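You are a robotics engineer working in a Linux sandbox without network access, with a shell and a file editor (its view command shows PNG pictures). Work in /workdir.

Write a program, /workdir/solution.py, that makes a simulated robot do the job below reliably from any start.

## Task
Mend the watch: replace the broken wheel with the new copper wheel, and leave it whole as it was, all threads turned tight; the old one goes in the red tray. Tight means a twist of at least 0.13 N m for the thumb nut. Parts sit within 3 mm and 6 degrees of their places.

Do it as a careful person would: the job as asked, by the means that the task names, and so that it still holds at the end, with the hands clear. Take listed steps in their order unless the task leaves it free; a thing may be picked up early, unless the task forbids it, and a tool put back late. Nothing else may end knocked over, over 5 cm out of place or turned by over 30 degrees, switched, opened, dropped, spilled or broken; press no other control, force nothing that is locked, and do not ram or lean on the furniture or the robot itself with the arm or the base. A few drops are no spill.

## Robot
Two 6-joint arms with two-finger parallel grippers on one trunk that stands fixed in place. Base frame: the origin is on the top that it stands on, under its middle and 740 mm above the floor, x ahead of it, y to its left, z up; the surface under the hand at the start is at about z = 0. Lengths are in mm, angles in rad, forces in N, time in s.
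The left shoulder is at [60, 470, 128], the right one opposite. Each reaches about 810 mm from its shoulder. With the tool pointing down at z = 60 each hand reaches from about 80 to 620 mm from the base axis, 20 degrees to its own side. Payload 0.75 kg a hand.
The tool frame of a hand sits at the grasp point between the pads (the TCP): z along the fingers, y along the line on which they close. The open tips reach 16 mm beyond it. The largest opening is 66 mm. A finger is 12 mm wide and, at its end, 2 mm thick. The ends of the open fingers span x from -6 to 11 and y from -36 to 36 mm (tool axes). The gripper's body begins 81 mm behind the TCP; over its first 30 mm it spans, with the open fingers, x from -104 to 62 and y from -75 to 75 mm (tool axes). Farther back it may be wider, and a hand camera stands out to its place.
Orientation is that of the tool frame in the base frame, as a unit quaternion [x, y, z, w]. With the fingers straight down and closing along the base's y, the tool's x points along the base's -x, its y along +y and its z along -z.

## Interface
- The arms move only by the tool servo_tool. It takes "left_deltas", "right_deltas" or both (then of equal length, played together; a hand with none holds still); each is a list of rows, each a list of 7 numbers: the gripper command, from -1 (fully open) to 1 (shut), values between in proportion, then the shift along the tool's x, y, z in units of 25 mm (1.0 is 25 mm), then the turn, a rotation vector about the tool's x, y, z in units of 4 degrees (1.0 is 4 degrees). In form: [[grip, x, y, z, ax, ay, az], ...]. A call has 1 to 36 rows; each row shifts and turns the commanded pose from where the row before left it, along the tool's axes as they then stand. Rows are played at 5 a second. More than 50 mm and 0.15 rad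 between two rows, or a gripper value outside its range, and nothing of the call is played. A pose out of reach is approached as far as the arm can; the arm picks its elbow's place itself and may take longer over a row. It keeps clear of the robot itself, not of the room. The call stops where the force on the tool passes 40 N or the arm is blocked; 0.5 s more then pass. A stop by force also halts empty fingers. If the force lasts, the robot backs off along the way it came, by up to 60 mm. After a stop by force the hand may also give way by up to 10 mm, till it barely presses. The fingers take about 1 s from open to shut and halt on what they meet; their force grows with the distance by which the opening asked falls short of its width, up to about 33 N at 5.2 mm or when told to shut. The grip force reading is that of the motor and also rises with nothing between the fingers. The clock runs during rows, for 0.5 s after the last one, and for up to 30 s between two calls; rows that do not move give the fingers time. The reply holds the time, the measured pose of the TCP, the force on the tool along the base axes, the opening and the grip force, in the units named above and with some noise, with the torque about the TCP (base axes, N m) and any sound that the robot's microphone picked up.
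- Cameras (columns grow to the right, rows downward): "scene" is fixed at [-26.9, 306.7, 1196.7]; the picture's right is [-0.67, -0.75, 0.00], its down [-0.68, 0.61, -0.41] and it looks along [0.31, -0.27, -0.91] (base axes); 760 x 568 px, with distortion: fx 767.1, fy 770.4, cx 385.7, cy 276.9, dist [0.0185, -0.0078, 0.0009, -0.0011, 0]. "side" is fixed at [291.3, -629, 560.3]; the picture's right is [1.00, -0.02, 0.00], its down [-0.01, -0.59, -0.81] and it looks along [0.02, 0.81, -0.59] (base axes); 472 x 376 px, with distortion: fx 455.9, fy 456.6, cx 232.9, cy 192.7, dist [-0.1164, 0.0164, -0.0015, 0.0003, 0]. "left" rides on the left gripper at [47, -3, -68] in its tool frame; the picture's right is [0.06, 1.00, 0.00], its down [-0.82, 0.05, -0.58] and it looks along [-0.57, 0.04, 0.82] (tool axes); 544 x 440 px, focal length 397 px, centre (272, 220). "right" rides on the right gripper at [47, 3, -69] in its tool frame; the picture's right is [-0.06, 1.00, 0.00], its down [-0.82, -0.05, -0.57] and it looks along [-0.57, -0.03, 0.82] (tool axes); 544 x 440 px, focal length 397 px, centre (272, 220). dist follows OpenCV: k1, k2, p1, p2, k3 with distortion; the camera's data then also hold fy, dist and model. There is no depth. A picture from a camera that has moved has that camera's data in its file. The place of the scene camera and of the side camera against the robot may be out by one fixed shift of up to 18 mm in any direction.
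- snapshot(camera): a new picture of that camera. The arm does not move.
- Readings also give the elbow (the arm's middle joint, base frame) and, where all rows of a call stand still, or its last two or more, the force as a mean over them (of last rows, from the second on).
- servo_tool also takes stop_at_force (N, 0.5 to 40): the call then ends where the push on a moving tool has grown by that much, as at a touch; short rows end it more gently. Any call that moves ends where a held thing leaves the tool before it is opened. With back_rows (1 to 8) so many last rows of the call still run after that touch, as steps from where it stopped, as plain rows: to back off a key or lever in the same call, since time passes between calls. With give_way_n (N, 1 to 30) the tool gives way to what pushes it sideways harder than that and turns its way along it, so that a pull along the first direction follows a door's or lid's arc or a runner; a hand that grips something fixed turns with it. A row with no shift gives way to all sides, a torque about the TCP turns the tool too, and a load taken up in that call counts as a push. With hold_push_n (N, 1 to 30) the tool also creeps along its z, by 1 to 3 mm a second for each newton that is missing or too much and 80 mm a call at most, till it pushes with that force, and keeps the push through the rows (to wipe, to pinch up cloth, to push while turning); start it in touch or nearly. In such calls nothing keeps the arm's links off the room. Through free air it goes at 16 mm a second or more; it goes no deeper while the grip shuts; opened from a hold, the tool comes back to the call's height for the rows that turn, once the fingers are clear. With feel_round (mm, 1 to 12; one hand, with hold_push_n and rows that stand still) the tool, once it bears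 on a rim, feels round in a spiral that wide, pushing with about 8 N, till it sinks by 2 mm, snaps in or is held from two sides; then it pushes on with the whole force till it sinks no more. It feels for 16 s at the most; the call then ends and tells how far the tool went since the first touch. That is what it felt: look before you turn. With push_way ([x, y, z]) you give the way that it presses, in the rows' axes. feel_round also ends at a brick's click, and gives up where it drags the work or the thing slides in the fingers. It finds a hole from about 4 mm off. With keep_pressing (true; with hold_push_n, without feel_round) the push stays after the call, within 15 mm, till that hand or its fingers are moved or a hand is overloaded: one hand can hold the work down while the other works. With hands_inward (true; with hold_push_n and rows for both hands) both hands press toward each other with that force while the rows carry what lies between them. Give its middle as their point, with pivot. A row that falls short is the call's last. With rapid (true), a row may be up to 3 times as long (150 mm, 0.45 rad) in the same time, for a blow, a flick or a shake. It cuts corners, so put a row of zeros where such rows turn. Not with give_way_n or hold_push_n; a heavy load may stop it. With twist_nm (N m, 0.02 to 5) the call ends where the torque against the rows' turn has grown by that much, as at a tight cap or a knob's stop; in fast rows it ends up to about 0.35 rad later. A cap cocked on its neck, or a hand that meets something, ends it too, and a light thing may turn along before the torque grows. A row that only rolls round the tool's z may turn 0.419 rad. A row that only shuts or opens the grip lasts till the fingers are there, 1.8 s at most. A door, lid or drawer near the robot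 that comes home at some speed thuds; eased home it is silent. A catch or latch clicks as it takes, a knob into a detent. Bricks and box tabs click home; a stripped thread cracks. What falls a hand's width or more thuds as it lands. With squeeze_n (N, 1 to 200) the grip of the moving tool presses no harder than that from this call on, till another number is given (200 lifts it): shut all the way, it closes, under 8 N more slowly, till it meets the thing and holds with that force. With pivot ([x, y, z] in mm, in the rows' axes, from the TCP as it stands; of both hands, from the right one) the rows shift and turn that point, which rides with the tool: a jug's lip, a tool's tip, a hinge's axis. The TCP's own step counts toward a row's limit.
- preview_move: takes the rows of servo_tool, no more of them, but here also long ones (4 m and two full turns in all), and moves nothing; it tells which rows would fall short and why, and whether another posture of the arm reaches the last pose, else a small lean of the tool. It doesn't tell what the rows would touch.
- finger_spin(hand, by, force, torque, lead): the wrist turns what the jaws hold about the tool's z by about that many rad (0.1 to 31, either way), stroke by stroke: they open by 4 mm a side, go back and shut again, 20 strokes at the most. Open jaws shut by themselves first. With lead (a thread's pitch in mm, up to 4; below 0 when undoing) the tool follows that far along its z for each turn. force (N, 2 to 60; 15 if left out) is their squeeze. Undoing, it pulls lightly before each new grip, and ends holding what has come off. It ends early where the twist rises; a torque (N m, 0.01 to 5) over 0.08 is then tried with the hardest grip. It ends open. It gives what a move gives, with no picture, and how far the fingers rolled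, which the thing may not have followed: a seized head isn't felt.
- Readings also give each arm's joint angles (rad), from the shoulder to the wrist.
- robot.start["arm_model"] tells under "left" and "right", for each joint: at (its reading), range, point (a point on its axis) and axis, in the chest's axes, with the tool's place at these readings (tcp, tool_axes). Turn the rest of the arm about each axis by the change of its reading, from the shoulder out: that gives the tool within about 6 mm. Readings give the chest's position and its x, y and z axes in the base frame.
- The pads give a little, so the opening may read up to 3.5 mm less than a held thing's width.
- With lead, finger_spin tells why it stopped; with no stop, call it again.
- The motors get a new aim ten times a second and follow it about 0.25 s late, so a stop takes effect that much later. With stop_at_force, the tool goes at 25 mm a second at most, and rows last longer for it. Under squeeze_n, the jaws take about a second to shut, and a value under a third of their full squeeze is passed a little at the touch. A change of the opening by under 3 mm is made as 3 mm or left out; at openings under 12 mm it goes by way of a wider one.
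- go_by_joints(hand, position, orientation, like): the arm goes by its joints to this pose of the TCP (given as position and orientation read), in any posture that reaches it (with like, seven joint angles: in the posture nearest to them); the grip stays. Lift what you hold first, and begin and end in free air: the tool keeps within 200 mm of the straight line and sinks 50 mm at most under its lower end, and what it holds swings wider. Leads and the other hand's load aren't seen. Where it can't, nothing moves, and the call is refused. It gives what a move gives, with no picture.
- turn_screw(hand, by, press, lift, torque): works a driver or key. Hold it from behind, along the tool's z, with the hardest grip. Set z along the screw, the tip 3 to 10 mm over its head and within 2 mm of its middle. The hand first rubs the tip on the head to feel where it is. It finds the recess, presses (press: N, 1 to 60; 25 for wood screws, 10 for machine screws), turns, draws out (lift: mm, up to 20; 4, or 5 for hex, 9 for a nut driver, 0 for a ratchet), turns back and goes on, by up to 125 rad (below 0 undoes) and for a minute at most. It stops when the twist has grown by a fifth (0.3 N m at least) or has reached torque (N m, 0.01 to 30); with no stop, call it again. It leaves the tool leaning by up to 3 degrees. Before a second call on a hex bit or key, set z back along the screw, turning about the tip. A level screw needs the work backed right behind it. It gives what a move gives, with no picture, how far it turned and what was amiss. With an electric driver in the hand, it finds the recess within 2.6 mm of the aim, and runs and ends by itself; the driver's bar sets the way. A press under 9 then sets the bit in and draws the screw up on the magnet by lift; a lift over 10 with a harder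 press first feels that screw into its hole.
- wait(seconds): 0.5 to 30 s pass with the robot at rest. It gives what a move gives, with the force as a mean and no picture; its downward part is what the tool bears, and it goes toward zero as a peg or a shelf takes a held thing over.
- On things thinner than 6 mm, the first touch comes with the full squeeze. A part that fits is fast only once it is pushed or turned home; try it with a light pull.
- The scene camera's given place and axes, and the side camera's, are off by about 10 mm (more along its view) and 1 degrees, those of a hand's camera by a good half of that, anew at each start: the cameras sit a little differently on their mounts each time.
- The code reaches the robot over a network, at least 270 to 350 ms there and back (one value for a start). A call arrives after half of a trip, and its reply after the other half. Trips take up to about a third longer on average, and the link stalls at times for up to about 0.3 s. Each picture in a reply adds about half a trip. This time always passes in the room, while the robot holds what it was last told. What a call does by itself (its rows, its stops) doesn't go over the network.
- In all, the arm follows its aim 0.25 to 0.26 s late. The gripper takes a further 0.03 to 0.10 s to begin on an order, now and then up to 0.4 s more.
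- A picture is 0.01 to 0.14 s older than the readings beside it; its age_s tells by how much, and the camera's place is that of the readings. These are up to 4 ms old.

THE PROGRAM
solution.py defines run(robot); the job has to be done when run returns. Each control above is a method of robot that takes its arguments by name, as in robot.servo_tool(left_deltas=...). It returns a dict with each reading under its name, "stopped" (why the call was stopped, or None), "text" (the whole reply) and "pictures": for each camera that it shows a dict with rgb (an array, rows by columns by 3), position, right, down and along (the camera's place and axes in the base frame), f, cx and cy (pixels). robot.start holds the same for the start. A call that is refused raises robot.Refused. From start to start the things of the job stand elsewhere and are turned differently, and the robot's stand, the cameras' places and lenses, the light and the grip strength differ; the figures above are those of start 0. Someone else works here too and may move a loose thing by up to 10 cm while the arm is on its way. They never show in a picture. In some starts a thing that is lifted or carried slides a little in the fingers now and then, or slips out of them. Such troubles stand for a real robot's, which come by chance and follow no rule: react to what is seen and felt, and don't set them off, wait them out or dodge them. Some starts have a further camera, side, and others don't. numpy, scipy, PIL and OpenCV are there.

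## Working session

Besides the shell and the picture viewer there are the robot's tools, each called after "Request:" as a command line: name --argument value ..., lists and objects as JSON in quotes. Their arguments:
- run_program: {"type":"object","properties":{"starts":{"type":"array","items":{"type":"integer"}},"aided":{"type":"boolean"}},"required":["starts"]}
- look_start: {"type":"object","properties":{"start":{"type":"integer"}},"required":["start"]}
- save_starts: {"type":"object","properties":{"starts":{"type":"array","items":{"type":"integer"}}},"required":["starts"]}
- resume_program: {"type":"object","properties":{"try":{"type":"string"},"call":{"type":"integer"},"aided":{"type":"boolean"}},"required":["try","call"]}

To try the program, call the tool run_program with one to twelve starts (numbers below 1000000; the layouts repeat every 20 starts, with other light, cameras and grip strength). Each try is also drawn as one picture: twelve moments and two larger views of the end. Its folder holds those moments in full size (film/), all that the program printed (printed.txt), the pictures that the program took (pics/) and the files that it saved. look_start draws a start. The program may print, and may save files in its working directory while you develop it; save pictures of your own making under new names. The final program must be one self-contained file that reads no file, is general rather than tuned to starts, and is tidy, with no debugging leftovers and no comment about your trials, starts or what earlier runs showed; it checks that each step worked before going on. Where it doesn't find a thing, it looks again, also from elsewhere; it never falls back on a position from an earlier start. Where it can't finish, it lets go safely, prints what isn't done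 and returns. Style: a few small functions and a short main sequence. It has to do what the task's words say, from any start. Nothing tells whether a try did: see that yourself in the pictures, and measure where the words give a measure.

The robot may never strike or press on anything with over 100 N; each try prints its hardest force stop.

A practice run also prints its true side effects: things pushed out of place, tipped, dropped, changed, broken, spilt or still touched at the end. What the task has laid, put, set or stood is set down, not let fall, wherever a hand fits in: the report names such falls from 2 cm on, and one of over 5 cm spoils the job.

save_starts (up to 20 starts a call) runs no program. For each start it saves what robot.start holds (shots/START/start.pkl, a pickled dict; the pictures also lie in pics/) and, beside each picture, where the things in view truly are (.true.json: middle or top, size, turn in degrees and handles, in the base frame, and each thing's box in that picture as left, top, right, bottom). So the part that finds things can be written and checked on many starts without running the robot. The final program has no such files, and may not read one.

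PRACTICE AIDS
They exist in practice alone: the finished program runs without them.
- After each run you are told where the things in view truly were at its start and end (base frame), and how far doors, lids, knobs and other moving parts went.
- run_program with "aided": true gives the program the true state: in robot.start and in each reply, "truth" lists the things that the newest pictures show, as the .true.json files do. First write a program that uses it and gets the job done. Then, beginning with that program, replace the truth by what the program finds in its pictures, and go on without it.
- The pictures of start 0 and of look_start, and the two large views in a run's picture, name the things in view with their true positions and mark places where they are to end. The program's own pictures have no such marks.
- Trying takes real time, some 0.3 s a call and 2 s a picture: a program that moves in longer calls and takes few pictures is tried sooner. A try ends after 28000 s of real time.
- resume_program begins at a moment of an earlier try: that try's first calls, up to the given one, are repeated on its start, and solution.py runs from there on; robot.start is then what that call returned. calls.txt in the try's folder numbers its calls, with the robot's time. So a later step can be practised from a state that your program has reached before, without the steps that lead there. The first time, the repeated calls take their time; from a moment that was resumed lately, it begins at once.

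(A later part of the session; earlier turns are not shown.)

Request:
run_program --starts '[404,406,416,417,418,419,424,426,408,403,411,412]' --aided true

```text
start 404: the program ran to its end; ended at 1693 s after 689 calls; force stops 0; side effects: none; picture: runs/025_start404/film.png
truly, at the start (base frame, mm): brass centre wheel middle [368.0, 60.0, 27.0], turned -90.0 degrees; copper wheel middle [270.0, -157.0, 9.0], turned -91.0 degrees; small steel wheel middle [348.0, 25.0, 21.0], turned 71.0 degrees; dial ring middle [368.0, 60.0, 36.0], turned -90.0 degrees; short hour hand middle [359.0, 44.0, 46.0], turned 150.0 degrees; long minute hand middle [393.0, 60.0, 56.0], turned -90.0 degrees; thumb nut middle [404.0, -2.0, 45.0], turned -90.0 degrees; thumb nut middle [404.0, 123.0, 45.0], turned -90.0 degrees; thumb nut middle [296.0, 60.0, 45.0], turned -90.0 degrees; centre cap middle [368.0, 60.0, 68.0], turned -90.0 degrees; broken wheel middle [357.0, 103.0, 21.0], turned -66.0 degrees; watch scrap top [404.0, -121.0, 4.0], turned 68.0 degrees; watch case middle [408.0, 60.0, 38.0], turned -90.0 degrees; red tray middle [404.0, -121.0, 10.0], turned 68.0 degrees; leaflet middle [670.0, 55.0, 133.0], turned -93.0 degrees; green plug middle [457.0, 518.0, 6.0], turned -90.0 degrees
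truly, at the end (base frame, mm): brass centre wheel middle [368.0, 60.0, 27.0], turned -90.0 degrees; copper wheel middle [357.0, 103.0, 21.0], turned -175.0 degrees; small steel wheel middle [348.0, 26.0, 21.0], turned 71.0 degrees; dial ring middle [368.0, 60.0, 36.0], turned -91.0 degrees; short hour hand middle [359.0, 44.0, 46.0], turned 151.0 degrees; long minute hand middle [393.0, 59.0, 56.0], turned -91.0 degrees; thumb nut middle [404.0, -3.0, 45.0], turned 24.0 degrees; thumb nut middle [404.0, 122.0, 45.0], turned 27.0 degrees; thumb nut middle [296.0, 60.0, 45.0], turned 145.0 degrees; centre cap middle [368.0, 60.0, 68.0], turned -96.0 degrees; broken wheel middle [411.0, -120.0, 13.0], turned 12.0 degrees; watch scrap top [407.0, -118.0, 4.0], turned 69.0 degrees; green lead middle [336.0, 540.0, 2.0]; green plug middle [457.0, 518.0, 6.0], turned -90.0 degrees; green lead middle [336.0, 625.0, 2.0]; green plug middle [457.0, 562.0, 6.0], turned -90.0 degrees

start 406: the program ran to its end; ended at 1650 s after 681 calls; force stops 0; side effects: none; picture: runs/025_start406/film.png
truly, at the start (base frame, mm): brass centre wheel middle [368.0, 60.0, 27.0], turned -90.0 degrees; copper wheel middle [331.0, -104.0, 9.0], turned -159.0 degrees; small steel wheel middle [348.0, 25.0, 21.0], turned 71.0 degrees; dial ring middle [368.0, 60.0, 36.0], turned -90.0 degrees; short hour hand middle [359.0, 44.0, 46.0], turned 150.0 degrees; long minute hand middle [393.0, 60.0, 56.0], turned -90.0 degrees; thumb nut middle [404.0, -2.0, 45.0], turned -90.0 degrees; thumb nut middle [404.0, 123.0, 45.0], turned -90.0 degrees; thumb nut middle [296.0, 60.0, 45.0], turned -90.0 degrees; centre cap middle [368.0, 60.0, 68.0], turned -90.0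 degrees; broken wheel middle [357.0, 103.0, 21.0], turned -66.0 degrees; watch scrap top [455.0, -103.0, 4.0], turned 171.0 degrees; red tray middle [455.0, -103.0, 10.0], turned 171.0 degrees; watch case middle [408.0, 60.0, 38.0], turned -90.0 degrees; leaflet middle [654.0, 1.0, 133.0], turned -89.0 degrees; green plug middle [457.0, 518.0, 6.0], turned -90.0 degrees
truly, at the end (base frame, mm): brass centre wheel middle [368.0, 59.0, 27.0], turned -90.0 degrees; copper wheel middle [356.0, 102.0, 21.0], turned 133.0 degrees; small steel wheel middle [348.0, 25.0, 21.0], turned 72.0 degrees; dial ring middle [368.0, 59.0, 36.0], turned -89.0 degrees; short hour hand middle [359.0, 43.0, 46.0], turned 152.0 degrees; long minute hand middle [393.0, 59.0, 56.0], turned -90.0 degrees; thumb nut middle [404.0, -3.0, 45.0], turned -146.0 degrees; thumb nut middle [403.0, 122.0, 45.0], turned 7.0 degrees; thumb nut middle [296.0, 58.0, 45.0], turned 154.0 degrees; centre cap middle [368.0, 59.0, 68.0], turned -90.0 degrees; broken wheel middle [457.0, -102.0, 13.0], turned 10.0 degrees; watch scrap top [456.0, -102.0, 4.0], turned 171.0 degrees; green lead middle [336.0, 540.0, 2.0]; green plug middle [457.0, 518.0, 6.0], turned -90.0 degrees; green lead middle [336.0, 625.0, 2.0]; green plug middle [457.0, 562.0, 6.0], turned -90.0 degrees

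start 416: the program ran to its end; ended at 1840 s after 768 calls; force stops 0; side effects: none; picture: runs/025_start416/film.png
truly, at the start (base frame, mm): brass centre wheel middle [368.0, 60.0, 27.0], turned -90.0 degrees; copper wheel middle [320.0, -231.0, 9.0], turned -120.0 degrees; small steel wheel middle [348.0, 25.0, 21.0], turned 71.0 degrees; dial ring middle [368.0, 60.0, 36.0], turned -90.0 degrees; short hour hand middle [359.0, 44.0, 46.0], turned 150.0 degrees; long minute hand middle [393.0, 60.0, 56.0], turned -90.0 degrees; thumb nut middle [404.0, -2.0, 45.0], turned -90.0 degrees; thumb nut middle [404.0, 122.0, 45.0], turned -90.0 degrees; thumb nut middle [296.0, 60.0, 45.0], turned -90.0 degrees; centre cap middle [368.0, 60.0, 68.0], turned -90.0 degrees; broken wheel middle [357.0, 103.0, 21.0], turned -66.0 degrees; watch scrap top [389.0, -122.0, 4.0], turned -113.0 degrees; red tray middle [389.0, -122.0, 10.0], turned -113.0 degrees; watch case middle [408.0, 60.0, 38.0], turned -90.0 degrees; leaflet middle [661.0, 56.0, 133.0], turned -88.0 degrees
truly, at the end (base frame, mm): brass centre wheel middle [368.0, 59.0, 27.0], turned -91.0 degrees; copper wheel middle [357.0, 102.0, 21.0], turned 169.0 degrees; small steel wheel middle [348.0, 25.0, 21.0], turned 71.0 degrees; dial ring middle [368.0, 59.0, 36.0], turned -90.0 degrees; short hour hand middle [360.0, 43.0, 46.0], turned 152.0 degrees; long minute hand middle [393.0, 59.0, 56.0], turned -91.0 degrees; thumb nut middle [404.0, -3.0, 45.0], turned 7.0 degrees; thumb nut middle [404.0, 122.0, 45.0], turned 16.0 degrees; thumb nut middle [296.0, 59.0, 45.0], turned 161.0 degrees; centre cap middle [368.0, 59.0, 68.0], turned -90.0 degrees; broken wheel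 middle [391.0, -122.0, 13.0], turned 19.0 degrees; watch scrap top [389.0, -122.0, 4.0], turned -113.0 degrees; green lead middle [336.0, 540.0, 2.0]; green plug middle [457.0, 518.0, 6.0], turned -90.0 degrees; green plug middle [457.0, 562.0, 6.0], turned -90.0 degrees; red tray middle [389.0, -122.0, 10.0], turned -113.0 degrees
Trouble: the dial slipped out of the fingers

start 417: the program ran to its end; ended at 1719 s after 707 calls; force stops 0; side effects: none; picture: runs/025_start417/film.png
truly, at the start (base frame, mm): brass centre wheel middle [368.0, 60.0, 27.0], turned -90.0 degrees; copper wheel middle [249.0, -147.0, 9.0], turned -116.0 degrees; small steel wheel middle [348.0, 25.0, 21.0], turned 71.0 degrees; dial ring middle [368.0, 60.0, 36.0], turned -90.0 degrees; short hour hand middle [359.0, 44.0, 46.0], turned 150.0 degrees; long minute hand middle [393.0, 60.0, 56.0], turned -90.0 degrees; thumb nut middle [404.0, -2.0, 45.0], turned -90.0 degrees; thumb nut middle [404.0, 123.0, 45.0], turned -90.0 degrees; thumb nut middle [296.0, 60.0, 45.0], turned -90.0 degrees; centre cap middle [368.0, 60.0, 68.0], turned -90.0 degrees; broken wheel middle [357.0, 103.0, 21.0], turned -66.0 degrees; watch scrap top [422.0, -115.0, 4.0], turned 65.0 degrees; watch case middle [408.0, 60.0, 38.0], turned -90.0 degrees; red tray middle [422.0, -115.0, 10.0], turned 65.0 degrees; leaflet middle [663.0, 109.0, 133.0], turned -91.0 degrees; green plug middle [457.0, 518.0, 6.0], turned -90.0 degrees
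truly, at the end (base frame, mm): brass centre wheel middle [368.0, 60.0, 27.0], turned -91.0 degrees; copper wheel middle [356.0, 102.0, 21.0], turned 168.0 degrees; small steel wheel middle [347.0, 25.0, 21.0], turned 71.0 degrees; dial ring middle [367.0, 59.0, 36.0], turned -91.0 degrees; short hour hand middle [358.0, 44.0, 46.0], turned 149.0 degrees; long minute hand middle [392.0, 59.0, 56.0], turned -91.0 degrees; thumb nut middle [403.0, -3.0, 45.0], turned -128.0 degrees; thumb nut middle [403.0, 122.0, 45.0], turned 26.0 degrees; thumb nut middle [295.0, 60.0, 45.0], turned 154.0 degrees; centre cap middle [367.0, 60.0, 68.0], turned -91.0 degrees; broken wheel middle [429.0, -115.0, 13.0], turned 12.0 degrees; watch scrap top [425.0, -112.0, 4.0], turned 65.0 degrees; green lead middle [336.0, 540.0, 2.0]; green plug middle [457.0, 518.0, 6.0], turned -90.0 degrees; green plug middle [457.0, 562.0, 6.0], turned -90.0 degrees; red tray middle [425.0, -112.0, 10.0], turned 65.0 degrees

start 418: the program ran to its end; ended at 1646 s after 689 calls; force stops 0; side effects: none; picture: runs/025_start418/film.png
truly, at the start (base frame, mm): brass centre wheel middle [368.0, 60.0, 27.0], turned -90.0 degrees; copper wheel middle [183.0, 30.0, 9.0], turned -143.0 degrees; small steel wheel middle [348.0, 25.0, 21.0], turned 71.0 degrees; dial ring middle [368.0, 60.0, 36.0], turned -90.0 degrees; short hour hand middle [359.0, 44.0, 46.0], turned 150.0 degrees; long minute hand middle [393.0, 60.0, 56.0], turned -90.0 degrees; thumb nut middle [404.0, -2.0, 45.0], turned -90.0 degrees; thumb nut middle [404.0, 122.0, 45.0], turned -90.0 degrees; thumb nut middle [296.0, 60.0, 45.0], turned -90.0 degrees; centre cap middle [368.0, 60.0,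 68.0], turned -90.0 degrees; broken wheel middle [357.0, 103.0, 21.0], turned -66.0 degrees; watch scrap top [374.0, -155.0, 4.0], turned 58.0 degrees; red tray middle [374.0, -155.0, 10.0], turned 58.0 degrees; watch case middle [408.0, 60.0, 38.0], turned -90.0 degrees; leaflet middle [677.0, 31.0, 133.0], turned -92.0 degrees
truly, at the end (base frame, mm): brass centre wheel middle [368.0, 60.0, 27.0], turned -91.0 degrees; copper wheel middle [356.0, 102.0, 21.0], turned 149.0 degrees; small steel wheel middle [347.0, 25.0, 21.0], turned 70.0 degrees; dial ring middle [367.0, 60.0, 36.0], turned -91.0 degrees; short hour hand middle [358.0, 44.0, 46.0], turned 149.0 degrees; long minute hand middle [392.0, 59.0, 56.0], turned -91.0 degrees; thumb nut middle [403.0, -3.0, 45.0], turned -125.0 degrees; thumb nut middle [404.0, 122.0, 45.0], turned 13.0 degrees; thumb nut middle [295.0, 60.0, 45.0], turned 141.0 degrees; centre cap middle [367.0, 60.0, 68.0], turned -91.0 degrees; broken wheel middle [379.0, -155.0, 13.0], turned 11.0 degrees; watch scrap top [375.0, -154.0, 4.0], turned 58.0 degrees; green lead middle [336.0, 540.0, 2.0]; red tray middle [375.0, -154.0, 10.0], turned 58.0 degrees

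start 419: the program ran to its end; ended at 1697 s after 692 calls; force stops 0; side effects: none; picture: runs/025_start419/film.png
truly, at the start (base frame, mm): brass centre wheel middle [368.0, 60.0, 27.0], turned -90.0 degrees; copper wheel middle [224.0, -6.0, 9.0], turned 107.0 degrees; small steel wheel middle [348.0, 25.0, 21.0], turned 71.0 degrees; dial ring middle [368.0, 60.0, 36.0], turned -90.0 degrees; short hour hand middle [359.0, 44.0, 46.0], turned 150.0 degrees; long minute hand middle [393.0, 60.0, 56.0], turned -90.0 degrees; thumb nut middle [404.0, -2.0, 45.0], turned -90.0 degrees; thumb nut middle [404.0, 123.0, 45.0], turned -90.0 degrees; thumb nut middle [296.0, 60.0, 45.0], turned -90.0 degrees; centre cap middle [368.0, 60.0, 68.0], turned -90.0 degrees; broken wheel middle [357.0, 103.0, 21.0], turned -66.0 degrees; watch scrap top [347.0, -146.0, 4.0], turned 23.0 degrees; red tray middle [347.0, -146.0, 10.0], turned 23.0 degrees; watch case middle [408.0, 60.0, 38.0], turned -90.0 degrees; leaflet middle [659.0, 98.0, 133.0], turned -89.0 degrees
truly, at the end (base frame, mm): brass centre wheel middle [367.0, 60.0, 27.0], turned -91.0 degrees; copper wheel middle [356.0, 103.0, 21.0], turned 41.0 degrees; small steel wheel middle [346.0, 26.0, 21.0], turned 70.0 degrees; dial ring middle [367.0, 60.0, 36.0], turned -91.0 degrees; short hour hand middle [358.0, 44.0, 46.0], turned 150.0 degrees; long minute hand middle [392.0, 60.0, 56.0], turned -91.0 degrees; thumb nut middle [403.0, -2.0, 45.0], turned -98.0 degrees; thumb nut middle [403.0, 122.0, 45.0], turned 13.0 degrees; thumb nut middle [295.0, 61.0, 45.0], turned 131.0 degrees; centre cap middle [367.0, 60.0, 68.0], turned -113.0 degrees; broken wheel middle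 [348.0, -144.0, 13.0], turned 12.0 degrees; watch scrap top [347.0, -146.0, 4.0], turned 23.0 degrees; red tray middle [347.0, -146.0, 10.0], turned 23.0 degrees
Trouble: the fingers missed the thumb nut

start 424: the program ran to its end; ended at 1831 s after 753 calls; force stops 0; side effects: none; picture: runs/025_start424/film.png
truly, at the start (base frame, mm): brass centre wheel middle [368.0, 60.0, 27.0], turned -90.0 degrees; copper wheel middle [270.0, -157.0, 9.0], turned -91.0 degrees; small steel wheel middle [348.0, 25.0, 21.0], turned 71.0 degrees; dial ring middle [368.0, 60.0, 36.0], turned -90.0 degrees; short hour hand middle [359.0, 44.0, 46.0], turned 150.0 degrees; long minute hand middle [393.0, 60.0, 56.0], turned -90.0 degrees; thumb nut middle [404.0, -2.0, 45.0], turned -90.0 degrees; thumb nut middle [404.0, 122.0, 45.0], turned -90.0 degrees; thumb nut middle [296.0, 60.0, 45.0], turned -90.0 degrees; centre cap middle [368.0, 60.0, 68.0], turned -90.0 degrees; broken wheel middle [357.0, 103.0, 21.0], turned -66.0 degrees; watch scrap top [404.0, -121.0, 4.0], turned 68.0 degrees; red tray middle [404.0, -121.0, 10.0], turned 68.0 degrees; watch case middle [408.0, 60.0, 38.0], turned -90.0 degrees; leaflet middle [670.0, 55.0, 133.0], turned -93.0 degrees; green plug middle [457.0, 518.0, 6.0], turned -90.0 degrees
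truly, at the end (base frame, mm): brass centre wheel middle [368.0, 61.0, 27.0], turned -91.0 degrees; copper wheel middle [357.0, 104.0, 21.0], turned -175.0 degrees; small steel wheel middle [348.0, 27.0, 21.0], turned 71.0 degrees; dial ring middle [368.0, 61.0, 36.0], turned -91.0 degrees; short hour hand middle [359.0, 45.0, 46.0], turned 150.0 degrees; long minute hand middle [393.0, 61.0, 56.0], turned -91.0 degrees; thumb nut middle [404.0, -2.0, 45.0], turned -43.0 degrees; thumb nut middle [405.0, 123.0, 45.0], turned 28.0 degrees; thumb nut middle [296.0, 61.0, 45.0], turned 152.0 degrees; centre cap middle [368.0, 61.0, 68.0], turned -90.0 degrees; broken wheel middle [411.0, -120.0, 13.0], turned 16.0 degrees; watch scrap top [407.0, -119.0, 4.0], turned 69.0 degrees; green lead middle [336.0, 540.0, 2.0]; green plug middle [457.0, 518.0, 6.0], turned -90.0 degrees; green lead middle [336.0, 625.0, 2.0]; green plug middle [457.0, 562.0, 6.0], turned -90.0 degrees
Trouble: something is in the way of the right hand

start 426: the program ran to its end; ended at 1629 s after 685 calls; force stops 0; side effects: none; picture: runs/025_start426/film.png
truly, at the start (base frame, mm): brass centre wheel middle [368.0, 60.0, 27.0], turned -90.0 degrees; copper wheel middle [331.0, -104.0, 9.0], turned -159.0 degrees; small steel wheel middle [348.0, 25.0, 21.0], turned 71.0 degrees; dial ring middle [368.0, 60.0, 36.0], turned -90.0 degrees; short hour hand middle [359.0, 44.0, 46.0], turned 150.0 degrees; long minute hand middle [393.0, 60.0, 56.0], turned -90.0 degrees; thumb nut middle [404.0, -2.0, 45.0], turned -90.0 degrees; thumb nut middle [404.0, 122.0, 45.0], turned -90.0 degrees; thumb nut middle [296.0, 60.0, 45.0], turned -90.0 degrees;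 centre cap middle [368.0, 60.0, 68.0], turned -90.0 degrees; broken wheel middle [357.0, 103.0, 21.0], turned -66.0 degrees; watch scrap top [455.0, -103.0, 4.0], turned 171.0 degrees; red tray middle [455.0, -103.0, 10.0], turned 171.0 degrees; watch case middle [408.0, 60.0, 38.0], turned -90.0 degrees; leaflet middle [654.0, 1.0, 133.0], turned -89.0 degrees
truly, at the end (base frame, mm): brass centre wheel middle [367.0, 60.0, 27.0], turned -91.0 degrees; copper wheel middle [356.0, 103.0, 21.0], turned 131.0 degrees; small steel wheel middle [347.0, 26.0, 21.0], turned 71.0 degrees; dial ring middle [367.0, 60.0, 36.0], turned -91.0 degrees; short hour hand middle [358.0, 44.0, 46.0], turned 149.0 degrees; long minute hand middle [392.0, 59.0, 56.0], turned -91.0 degrees; thumb nut middle [403.0, -2.0, 45.0], turned -99.0 degrees; thumb nut middle [404.0, 122.0, 45.0], turned 9.0 degrees; thumb nut middle [295.0, 61.0, 45.0], turned 134.0 degrees; centre cap middle [367.0, 60.0, 68.0], turned -90.0 degrees; broken wheel middle [457.0, -104.0, 13.0], turned 9.0 degrees; watch scrap top [456.0, -102.0, 4.0], turned 171.0 degrees; green lead middle [336.0, 540.0, 2.0]; watch case middle [407.0, 60.0, 38.0], turned -90.0 degrees; red tray middle [456.0, -102.0, 10.0], turned 171.0 degrees

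start 408: the program ran to its end; ended at 1812 s after 746 calls; force stops 0; side effects: none; picture: runs/025_start408/film.png
truly, at the start (base frame, mm): brass centre wheel middle [368.0, 10.0, 27.0], turned -90.0 degrees; copper wheel middle [385.0, -121.0, 9.0], turned 9.0 degrees; small steel wheel middle [348.0, -25.0, 21.0], turned 71.0 degrees; dial ring middle [368.0, 10.0, 36.0], turned -90.0 degrees; short hour hand middle [359.0, -6.0, 46.0], turned 150.0 degrees; long minute hand middle [393.0, 10.0, 56.0], turned -90.0 degrees; thumb nut middle [404.0, -52.0, 45.0], turned -90.0 degrees; thumb nut middle [404.0, 73.0, 45.0], turned -90.0 degrees; thumb nut middle [296.0, 10.0, 45.0], turned -90.0 degrees; centre cap middle [368.0, 10.0, 68.0], turned -90.0 degrees; broken wheel middle [357.0, 53.0, 21.0], turned -66.0 degrees; watch scrap top [340.0, -261.0, 4.0], turned -173.0 degrees; watch case middle [408.0, 10.0, 38.0], turned -90.0 degrees; red tray middle [340.0, -261.0, 10.0], turned -173.0 degrees; leaflet middle [675.0, 92.0, 133.0], turned -87.0 degrees
truly, at the end (base frame, mm): brass centre wheel middle [367.0, 10.0, 27.0], turned -90.0 degrees; copper wheel middle [356.0, 52.0, 21.0], turned -65.0 degrees; small steel wheel middle [347.0, -25.0, 21.0], turned 71.0 degrees; dial ring middle [367.0, 9.0, 36.0], turned -91.0 degrees; short hour hand middle [358.0, -6.0, 46.0], turned 149.0 degrees; long minute hand middle [393.0, 9.0, 56.0], turned -91.0 degrees; thumb nut middle [403.0, -53.0, 45.0], turned 165.0 degrees; thumb nut middle [404.0, 72.0, 45.0], turned 27.0 degrees; thumb nut middle [295.0, 10.0, 45.0], turned 122.0 degrees; centre cap middle [367.0, 10.0, 68.0], turned -90.0 degrees; broken wheel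 middle [346.0, -259.0, 13.0], turned 10.0 degrees; watch scrap top [343.0, -259.0, 4.0], turned -173.0 degrees; green lead middle [336.0, 490.0, 2.0]; green lead middle [336.0, 575.0, 2.0]; green plug middle [457.0, 468.0, 6.0], turned -90.0 degrees; green plug middle [457.0, 512.0, 6.0], turned -90.0 degrees

start 403: the program ran to its end; ended at 1591 s after 684 calls; force stops 0; side effects: none; picture: runs/025_start403/film.png
truly, at the start (base frame, mm): brass centre wheel middle [318.0, -40.0, 27.0], turned -90.0 degrees; copper wheel middle [292.0, -183.0, 9.0], turned -106.0 degrees; small steel wheel middle [298.0, -75.0, 21.0], turned 71.0 degrees; dial ring middle [318.0, -40.0, 36.0], turned -90.0 degrees; short hour hand middle [309.0, -56.0, 46.0], turned 150.0 degrees; long minute hand middle [343.0, -40.0, 56.0], turned -90.0 degrees; thumb nut middle [354.0, -102.0, 45.0], turned -90.0 degrees; thumb nut middle [354.0, 22.0, 45.0], turned -90.0 degrees; thumb nut middle [246.0, -40.0, 45.0], turned -90.0 degrees; centre cap middle [318.0, -40.0, 68.0], turned -90.0 degrees; broken wheel middle [307.0, 3.0, 21.0], turned -66.0 degrees; watch scrap top [243.0, -328.0, 4.0], turned -168.0 degrees; red tray middle [243.0, -328.0, 10.0], turned -168.0 degrees; watch case middle [358.0, -40.0, 38.0], turned -90.0 degrees; leaflet middle [625.0, -24.0, 133.0], turned -87.0 degrees
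truly, at the end (base frame, mm): brass centre wheel middle [318.0, -41.0, 27.0], turned -90.0 degrees; copper wheel middle [306.0, 1.0, 21.0], turned 168.0 degrees; small steel wheel middle [298.0, -76.0, 21.0], turned 71.0 degrees; dial ring middle [317.0, -41.0, 36.0], turned -90.0 degrees; short hour hand middle [309.0, -57.0, 46.0], turned 150.0 degrees; long minute hand middle [343.0, -41.0, 56.0], turned -90.0 degrees; thumb nut middle [354.0, -103.0, 45.0], turned 158.0 degrees; thumb nut middle [354.0, 21.0, 45.0], turned 21.0 degrees; thumb nut middle [246.0, -42.0, 45.0], turned 18.0 degrees; centre cap middle [318.0, -41.0, 68.0], turned -89.0 degrees; broken wheel middle [249.0, -326.0, 13.0], turned 12.0 degrees; watch scrap top [244.0, -327.0, 4.0], turned -168.0 degrees; green lead middle [286.0, 440.0, 2.0]; green plug middle [407.0, 462.0, 6.0], turned -90.0 degrees; green plug middle [407.0, 418.0, 6.0], turned -90.0 degrees; green plug middle [407.0, 503.0, 6.0], turned -90.0 degrees
Trouble: something is in the way of the right hand

start 411: the program ran to its end; ended at 1732 s after 720 calls; force stops 0; side effects: none; picture: runs/025_start411/film.png
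truly, at the start (base frame, mm): brass centre wheel middle [318.0, 60.0, 27.0], turned -90.0 degrees; copper wheel middle [386.0, -75.0, 9.0], turned 96.0 degrees; small steel wheel middle [298.0, 25.0, 21.0], turned 71.0 degrees; dial ring middle [318.0, 60.0, 36.0], turned -90.0 degrees; short hour hand middle [309.0, 44.0, 46.0], turned 150.0 degrees; long minute hand middle [343.0, 60.0, 56.0], turned -90.0 degrees; thumb nut middle [354.0, -2.0, 45.0], turned -90.0 degrees; thumb nut middle [354.0, 122.0, 45.0], turned -90.0 degrees; thumb nut middle [246.0, 60.0, 45.0], turned -90.0 degrees; centre cap middle [318.0, 60.0, 68.0], turned -90.0 degrees; broken wheel middle [307.0, 103.0, 21.0], turned -66.0 degrees; watch scrap top [287.0, -215.0, 4.0], turned -104.0 degrees; watch case middle [358.0, 60.0, 38.0], turned -90.0 degrees; red tray middle [287.0, -215.0, 10.0], turned -104.0 degrees; leaflet middle [608.0, -21.0, 133.0], turned -90.0 degrees
truly, at the end (base frame, mm): brass centre wheel middle [318.0, 59.0, 27.0], turned -90.0 degrees; copper wheel middle [306.0, 101.0, 21.0], turned 25.0 degrees; small steel wheel middle [298.0, 24.0, 21.0], turned 71.0 degrees; dial ring middle [318.0, 58.0, 36.0], turned -90.0 degrees; short hour hand middle [309.0, 43.0, 46.0], turned 150.0 degrees; long minute hand middle [343.0, 59.0, 56.0], turned -90.0 degrees; thumb nut middle [354.0, -3.0, 45.0], turned 142.0 degrees; thumb nut middle [354.0, 121.0, 45.0], turned 29.0 degrees; thumb nut middle [246.0, 59.0, 45.0], turned 173.0 degrees; centre cap middle [318.0, 59.0, 68.0], turned -89.0 degrees; broken wheel middle [294.0, -213.0, 13.0], turned 17.0 degrees; watch scrap top [288.0, -213.0, 4.0], turned -103.0 degrees; green lead middle [286.0, 540.0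, 2.0]; green plug middle [407.0, 518.0, 6.0], turned -90.0 degrees; green plug middle [407.0, 562.0, 6.0], turned -90.0 degrees; green plug middle [407.0, 603.0, 6.0], turned -90.0 degrees
Trouble: the broken wheel lies out of the right arm's reach

start 412: the program ran to its end; ended at 1898 s after 775 calls; force stops 1, the hardest at 40 N; side effects: none; picture: runs/025_start412/film.png
truly, at the start (base frame, mm): brass centre wheel middle [318.0, 10.0, 27.0], turned -90.0 degrees; copper wheel middle [182.0, -109.0, 9.0], turned 20.0 degrees; small steel wheel middle [298.0, -25.0, 21.0], turned 71.0 degrees; dial ring middle [318.0, 10.0, 36.0], turned -90.0 degrees; short hour hand middle [309.0, -6.0, 46.0], turned 150.0 degrees; long minute hand middle [343.0, 10.0, 56.0], turned -90.0 degrees; thumb nut middle [354.0, -52.0, 45.0], turned -90.0 degrees; thumb nut middle [354.0, 72.0, 45.0], turned -90.0 degrees; thumb nut middle [246.0, 10.0, 45.0], turned -90.0 degrees; centre cap middle [318.0, 10.0, 68.0], turned -90.0 degrees; broken wheel middle [307.0, 53.0, 21.0], turned -66.0 degrees; watch scrap top [378.0, -290.0, 4.0], turned -90.0 degrees; watch case middle [358.0, 10.0, 38.0], turned -90.0 degrees; red tray middle [378.0, -290.0, 10.0], turned -90.0 degrees; leaflet middle [616.0, 29.0, 133.0], turned -91.0 degrees; green plug middle [407.0, 468.0, 6.0], turned -90.0 degrees
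truly, at the end (base frame, mm): brass centre wheel middle [318.0, 9.0, 27.0], turned -90.0 degrees; copper wheel middle [306.0, 51.0, 21.0], turned -47.0 degrees; small steel wheel middle [298.0, -26.0, 21.0], turned 71.0 degrees; dial ring middle [318.0, 8.0, 36.0], turned -90.0 degrees; short hour hand middle [309.0, -7.0, 46.0], turned 150.0 degrees; long minute hand middle [343.0, 9.0, 56.0], turned -90.0 degrees; thumb nut middle [354.0, -53.0, 45.0], turned 142.0 degrees; thumb nut middle [354.0, 71.0, 45.0], turned -36.0 degrees; thumb nut middle [246.0, 8.0, 45.0], turned 157.0 degrees; centre cap middle [318.0, 9.0, 68.0], turned -90.0 degrees; broken wheel middle [385.0, -286.0, 13.0], turned 11.0 degrees; watch scrap top [380.0, -289.0, 4.0], turned -90.0 degrees; green lead middle [286.0, 490.0, 2.0]; green plug middle [407.0, 468.0, 6.0], turned -90.0 degrees; green plug middle [407.0, 512.0, 6.0], turned -90.0 degrees; green lead middle [286.0, 575.0, 2.0]
Trouble: the left arm was stopped: stopped in row 2 (left hand): the force on the tool passed its limit at 40 N (the readings are from after the stop); the commanded pose is now the measured one
Trouble: the left arm was stopped: stopped in row 8 (left hand): the held thing left the tool; the commanded pose is now the measured one
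```

```bash
cd /workdir; cp -r src dev/old/src_025; wc src/*.py; cat dev/mk.py; cat src/a_geometry.py src/b_pictures.py
```

```text
   74   293  2241 src/a_geometry.py
  145   984  7388 src/b_pictures.py
  101   669  4908 src/c_shapes.py
  273  1688 14035 src/d_arm.py
  116   832  5911 src/e_parts.py
  270  1782 13914 src/f_bench.py
  336  1681 14499 src/g_job.py
 1315  7929 62896 total
"""mk.py [clean] [from=RUN:STEP] [stop=N] [extra=file]"""
import sys,pickle,zlib,base64,glob
a=dict((x.split('=')+[''])[:2] for x in sys.argv[1:])
src=''.join(open(f).read() for f in sorted(glob.glob('/workdir/src/[a-z]_*.py')))
if 'clean' not in a:
    src+=open('/workdir/dev/harness.py').read()
    if 'from' in a:
        run,step=a['from'].split(':')
        d=pickle.load(open(f'/workdir/runs/{run}/log.pkl','rb'))
        k=[k for k,v in d['state'].items() if pickle.loads(v)['done']==int(step)][0]
        print('resume at call',k)
        src+='BLOB=%r\nCALL0=%d\n'%(base64.b64encode(zlib.compress(d['state'][k])).decode(),k)
    if 'stop' in a: src+='STOP_AFTER=%s\n'%a['stop']
    if 'extra' in a: src+=open('/workdir/dev/'+a['extra']).read()
compile(src,'s','exec')
open('/workdir/solution.py','w').write(src)
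print(len(src.split('\n')),'lines')
"""Mend the watch: strip it, swap the broken wheel for the copper one, and build it up again.

Places are in the frame of the watch: the origin on the table under its axis, x towards XII, z up.
Lengths are in mm; angles are in degrees, except those of joints and rotation vectors.
"""
from collections import namedtuple
from contextlib import suppress
from dataclasses import dataclass, replace
from itertools import chain

import cv2
import numpy as np
from numpy.linalg import inv, norm
from scipy.ndimage import distance_transform_edt, gaussian_filter1d, maximum_filter
from scipy.spatial.transform import Rotation

# ---------------------------------------------------------------- geometry

UP = np.array([0.0, 0.0, 1.0])
TIP = 16.0


def pose(position=(0, 0, 0), turn=(0, 0, 0)):
    """A 4 x 4 pose from a position and a rotation vector or matrix."""
    out = np.eye(4)
    turn = np.asarray(turn, float)
    out[:3, :3] = turn if turn.ndim == 2 else cv2.Rodrigues(turn)[0]
    out[:3, 3] = position
    return out


def place(frame, points):
    return np.asarray(points, float) @ frame[:3, :3].T + frame[:3, 3]


def gap(a, b):
    """Shift and rotation vector that lead from pose a to pose b, in their common axes."""
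    return np.r_[b[:3, 3] - a[:3, 3], Rotation.from_matrix(b[:3, :3] @ a[:3, :3].T).as_rotvec()]


def nudged(frame, step):
    return pose(frame[:3, 3] + step[:3], cv2.Rodrigues(np.asarray(step[3:], float))[0] @ frame[:3, :3])


def raised(frame, height):
    return pose(height * UP) @ frame


def polar(radius, degrees, z=0.0):
    angle = np.radians(degrees)
    return np.stack(np.broadcast_arrays(radius * np.cos(angle), radius * np.sin(angle), z), -1)


def upright(position, degrees=0.0):
    return pose(position, UP * np.radians(degrees))


def heading(frame):
    return np.degrees(np.arctan2(frame[1, 0], frame[0, 0]))


def wrap(degrees, period=360.0):
    return (degrees + period / 2) % period - period / 2


def pointing_down(tips, degrees):
    """The tool with its axis upright, its fingertips at tips and its camera looking towards degrees."""
    return upright(tips, degrees) @ pose(TIP * UP, np.diag([-1.0, 1.0, -1.0]))


def spread(*sigmas):
    return np.diag(np.hstack(sigmas) ** 2.0)


# ---------------------------------------------------------------- pictures

# Weightings of a picture's log colours.
BRIGHT = np.array([1, 1, 1]) / 3
WARM = np.array([0.7, 0.0, -0.7])
RED = np.array([0.9, -0.7, -0.2])
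CRIMSON = np.array([0.5, -1.0, 0.5])


class View:
    """A picture and the pose of the camera that took it."""

    def __init__(self, picture, camera):
        self.camera = camera
        self.focus = np.array([picture["f"], picture.get("fy", picture["f"])])
        self.middle = np.array([picture["cx"], picture["cy"]]) - 0.5
        self.distortion = picture.get("dist", np.zeros(5))
        self.image = cv2.GaussianBlur(picture["rgb"].astype(np.float32) + 12, (0, 0), 0.6)
        self.blind = np.ones(self.image.shape[:2], np.uint8)
        self.blind[3:-3, 3:-3] = 0

    def project(self, points):
        local = (np.asarray(points, float) - self.camera[:3, 3]) @ self.camera[:3, :3]
        depth = np.maximum(local[..., 2], 5.0)
        x, y = local[..., 0] / depth, local[..., 1] / depth
        if any(self.distortion):
            k1, k2, p1, p2, k3 = self.distortion
            r2 = np.minimum(x * x + y * y, 1.0)
            scale = 1 + r2 * (k1 + r2 * (k2 + r2 * k3))
            x, y = (x * scale + 2 * p1 * x * y + p2 * (r2 + 2 * x * x),
                    y * scale + 2 * p2 * x * y + p1 * (r2 + 2 * y * y))
        return np.stack([x, y], -1) * self.focus + self.middle

    def sample(self, pixels):
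        pixels = np.clip(pixels, -9, 9999).astype(np.float32)
        return cv2.remap(self.image, pixels[..., 0], pixels[..., 1], cv2.INTER_LINEAR, borderMode=cv2.BORDER_REPLICATE)

    def sees(self, pixels):
        rows, columns = self.blind.shape
        return self.blind[np.clip(pixels[..., 1], 0, rows - 1).round().astype(int),
                          np.clip(pixels[..., 0], 0, columns - 1).round().astype(int)] == 0

    def hide(self, points):
        """Leave out the part of the picture that the hull of these points covers."""
        hull = cv2.convexHull(np.clip(self.project(points), -3000, 3000).astype(np.int32))
        cv2.fillConvexPoly(self.blind, hull, 1)
        cv2.polylines(self.blind, [hull], True, 1, 6)

    def from_above(self, centre, half, step):
        """A level square of points round centre, their log colours, and which of them are in sight."""
        ticks = np.arange(-half, half + step / 2, step)
        points = np.stack(np.broadcast_arrays(ticks[:, None], ticks[None], 0.0), -1) + centre
        pixels = self.project(points)
        return points, np.log(self.sample(pixels)), self.sees(pixels)


def camera_of(picture):
    axes = np.array([picture["right"], picture["down"], picture["along"]]).T
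    return pose(picture["position"], Rotation.from_matrix(axes).as_matrix())


def spots(view, rings, centre, half, most=4):
    """The places near centre that best show a pattern of rings, each (inner, outer, colour weighting)."""
    size = max(outer for _, outer, _ in rings)
    step = max(1.0, size / 40)
    points, colours, seen = view.from_above(centre, half + size, step)
    ticks = np.arange(-int(size / step), int(size / step) + 1) * step
    radius, score = np.hypot(ticks[:, None], ticks), 0
    for inner, outer, colour in rings:
        ring = ((radius >= inner) & (radius <= outer)).astype(float)
        cover = cv2.filter2D(seen * 1.0, -1, ring / ring.sum())
        mean = cv2.filter2D(seen * (colours @ colour), -1, ring / ring.sum()) / np.maximum(cover, 0.01)
        score = score + np.where(cover > 0.4, mean, -9)
    peaks = (score == maximum_filter(score, int(size / step) | 1)) & (score > 0.15)
    peaks &= abs(points - centre).max(-1) <= half
    return points[peaks][np.argsort(-score[peaks])[:most]]


# An edge: its points, its direction there, the way across it, and the colour weighting that rises on that
# way ("line" for a dark line). Where a wall hangs from the edge and faces the eye, its foot is seen instead.
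Curve = namedtuple("Curve", "points along across change wall", defaults=[0.0])
Fit = namedtuple("Fit", "pose share count doubt")


def find_edges(view, frame, curve, reach):
    """Search across a curve for its edge. Gives its visible points, their finds, normals and success."""
    facing = ((place(inv(frame), view.camera[:3, 3]) - curve.points) * curve.across).sum(1) > 0
    points = curve.points - curve.wall * facing[:, None] * UP
    at, ahead, outside = (view.project(place(frame, points + 0.1 * way)) for way in (0, curve.along, curve.across))
    normal = (ahead - at)[:, ::-1] * [1, -1]
    normal *= (np.sign((normal * (outside - at)).sum(1)) / (norm(normal, axis=1) + 1e-12))[:, None]
    steps = np.arange(-reach - 3, reach + 3.01, 0.5)
    profile, line = view.sample(at[:, None] + steps[:, None] * normal[:, None]), isinstance(curve.change, str)
    slopes, strength = (gaussian_filter1d(values, 2, axis=1, order=1 + line)
                        for values in (profile, np.log(profile) @ (4 * BRIGHT if line else 2 * curve.change)))
    here = strength[:, 6:-6] * (strength[:, 6:-6] >= strength[:, 5:-7]) * (strength[:, 6:-6] > strength[:, 7:-5])
    score = np.sqrt(np.clip(here, 0, 0.15 if line else 0.4)) * np.exp(-0.4 * (steps[6:-6] / reach) ** 2)
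    row, peak = np.arange(len(at)), score.argmax(1) + 6
    before, top, after = ((slopes[row, peak + side] * slopes[row, peak]).sum(1) for side in (-1, 0, 1))
    offset = steps[peak] + np.clip(0.25 * (after - before) / np.maximum(2 * top - before - after, 1e-9), -1, 1)
    seen = view.sees(at)
    return points[seen], (at + offset[:, None] * normal)[seen], normal[seen], (score.max(1) > 0.1)[seen]


def staged(curves, *reaches):
    return [(curves, reach) for reach in reaches]


def fit(view, stages, guess, doubt, start=None):
    """Fit a shape's edges to a picture, in stages of (curves, reach of the search in pixels).

    doubt is the covariance of guess, and start is where the search begins. Gives the pose, the
    share of the visible edge points that agree with it, their number, and the doubt that is left.
    """
    step, stiffness = gap(guess, guess if start is None else start), inv(doubt)
    for curves, reach in stages:
        edges = [find_edges(view, nudged(guess, step), curve, reach) for curve in curves]
        points, finds, normals, found = map(np.concatenate, zip(*edges))
        if found.sum() < 6:
            return Fit(guess, 0.0, 0, doubt)

        def misses(trial):
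            return ((view.project(place(nudged(guess, trial), points)) - finds) * normals).sum(1)

        miss = misses(step)
        slope = np.array([misses(step + 1e-4 * axis) - miss for axis in np.eye(6)]).T / 1e-4
        for turn in range(5):
            weight = found / (1 + (miss / max(0.4, reach / (2 + 2 * turn))) ** 2)
            left = inv(slope.T @ (slope * weight[:, None]) + stiffness)
            step = step - left @ (slope.T @ (weight * miss) + stiffness @ step)
            miss = misses(step)
    agree = found & (abs(miss) < max(1.0, reach / 3))
    return Fit(nudged(guess, step), agree.mean(), int(agree.sum()), left)


def best(fits, enough=1.0):
    """The best of these fits, or the first of which this share agrees."""
    tried = []
    for found in fits:
        if found.share > enough and found.count > 50:
            return found
        tried.append(found)
    return max(tried, key=lambda found: found.count * found.share)
```

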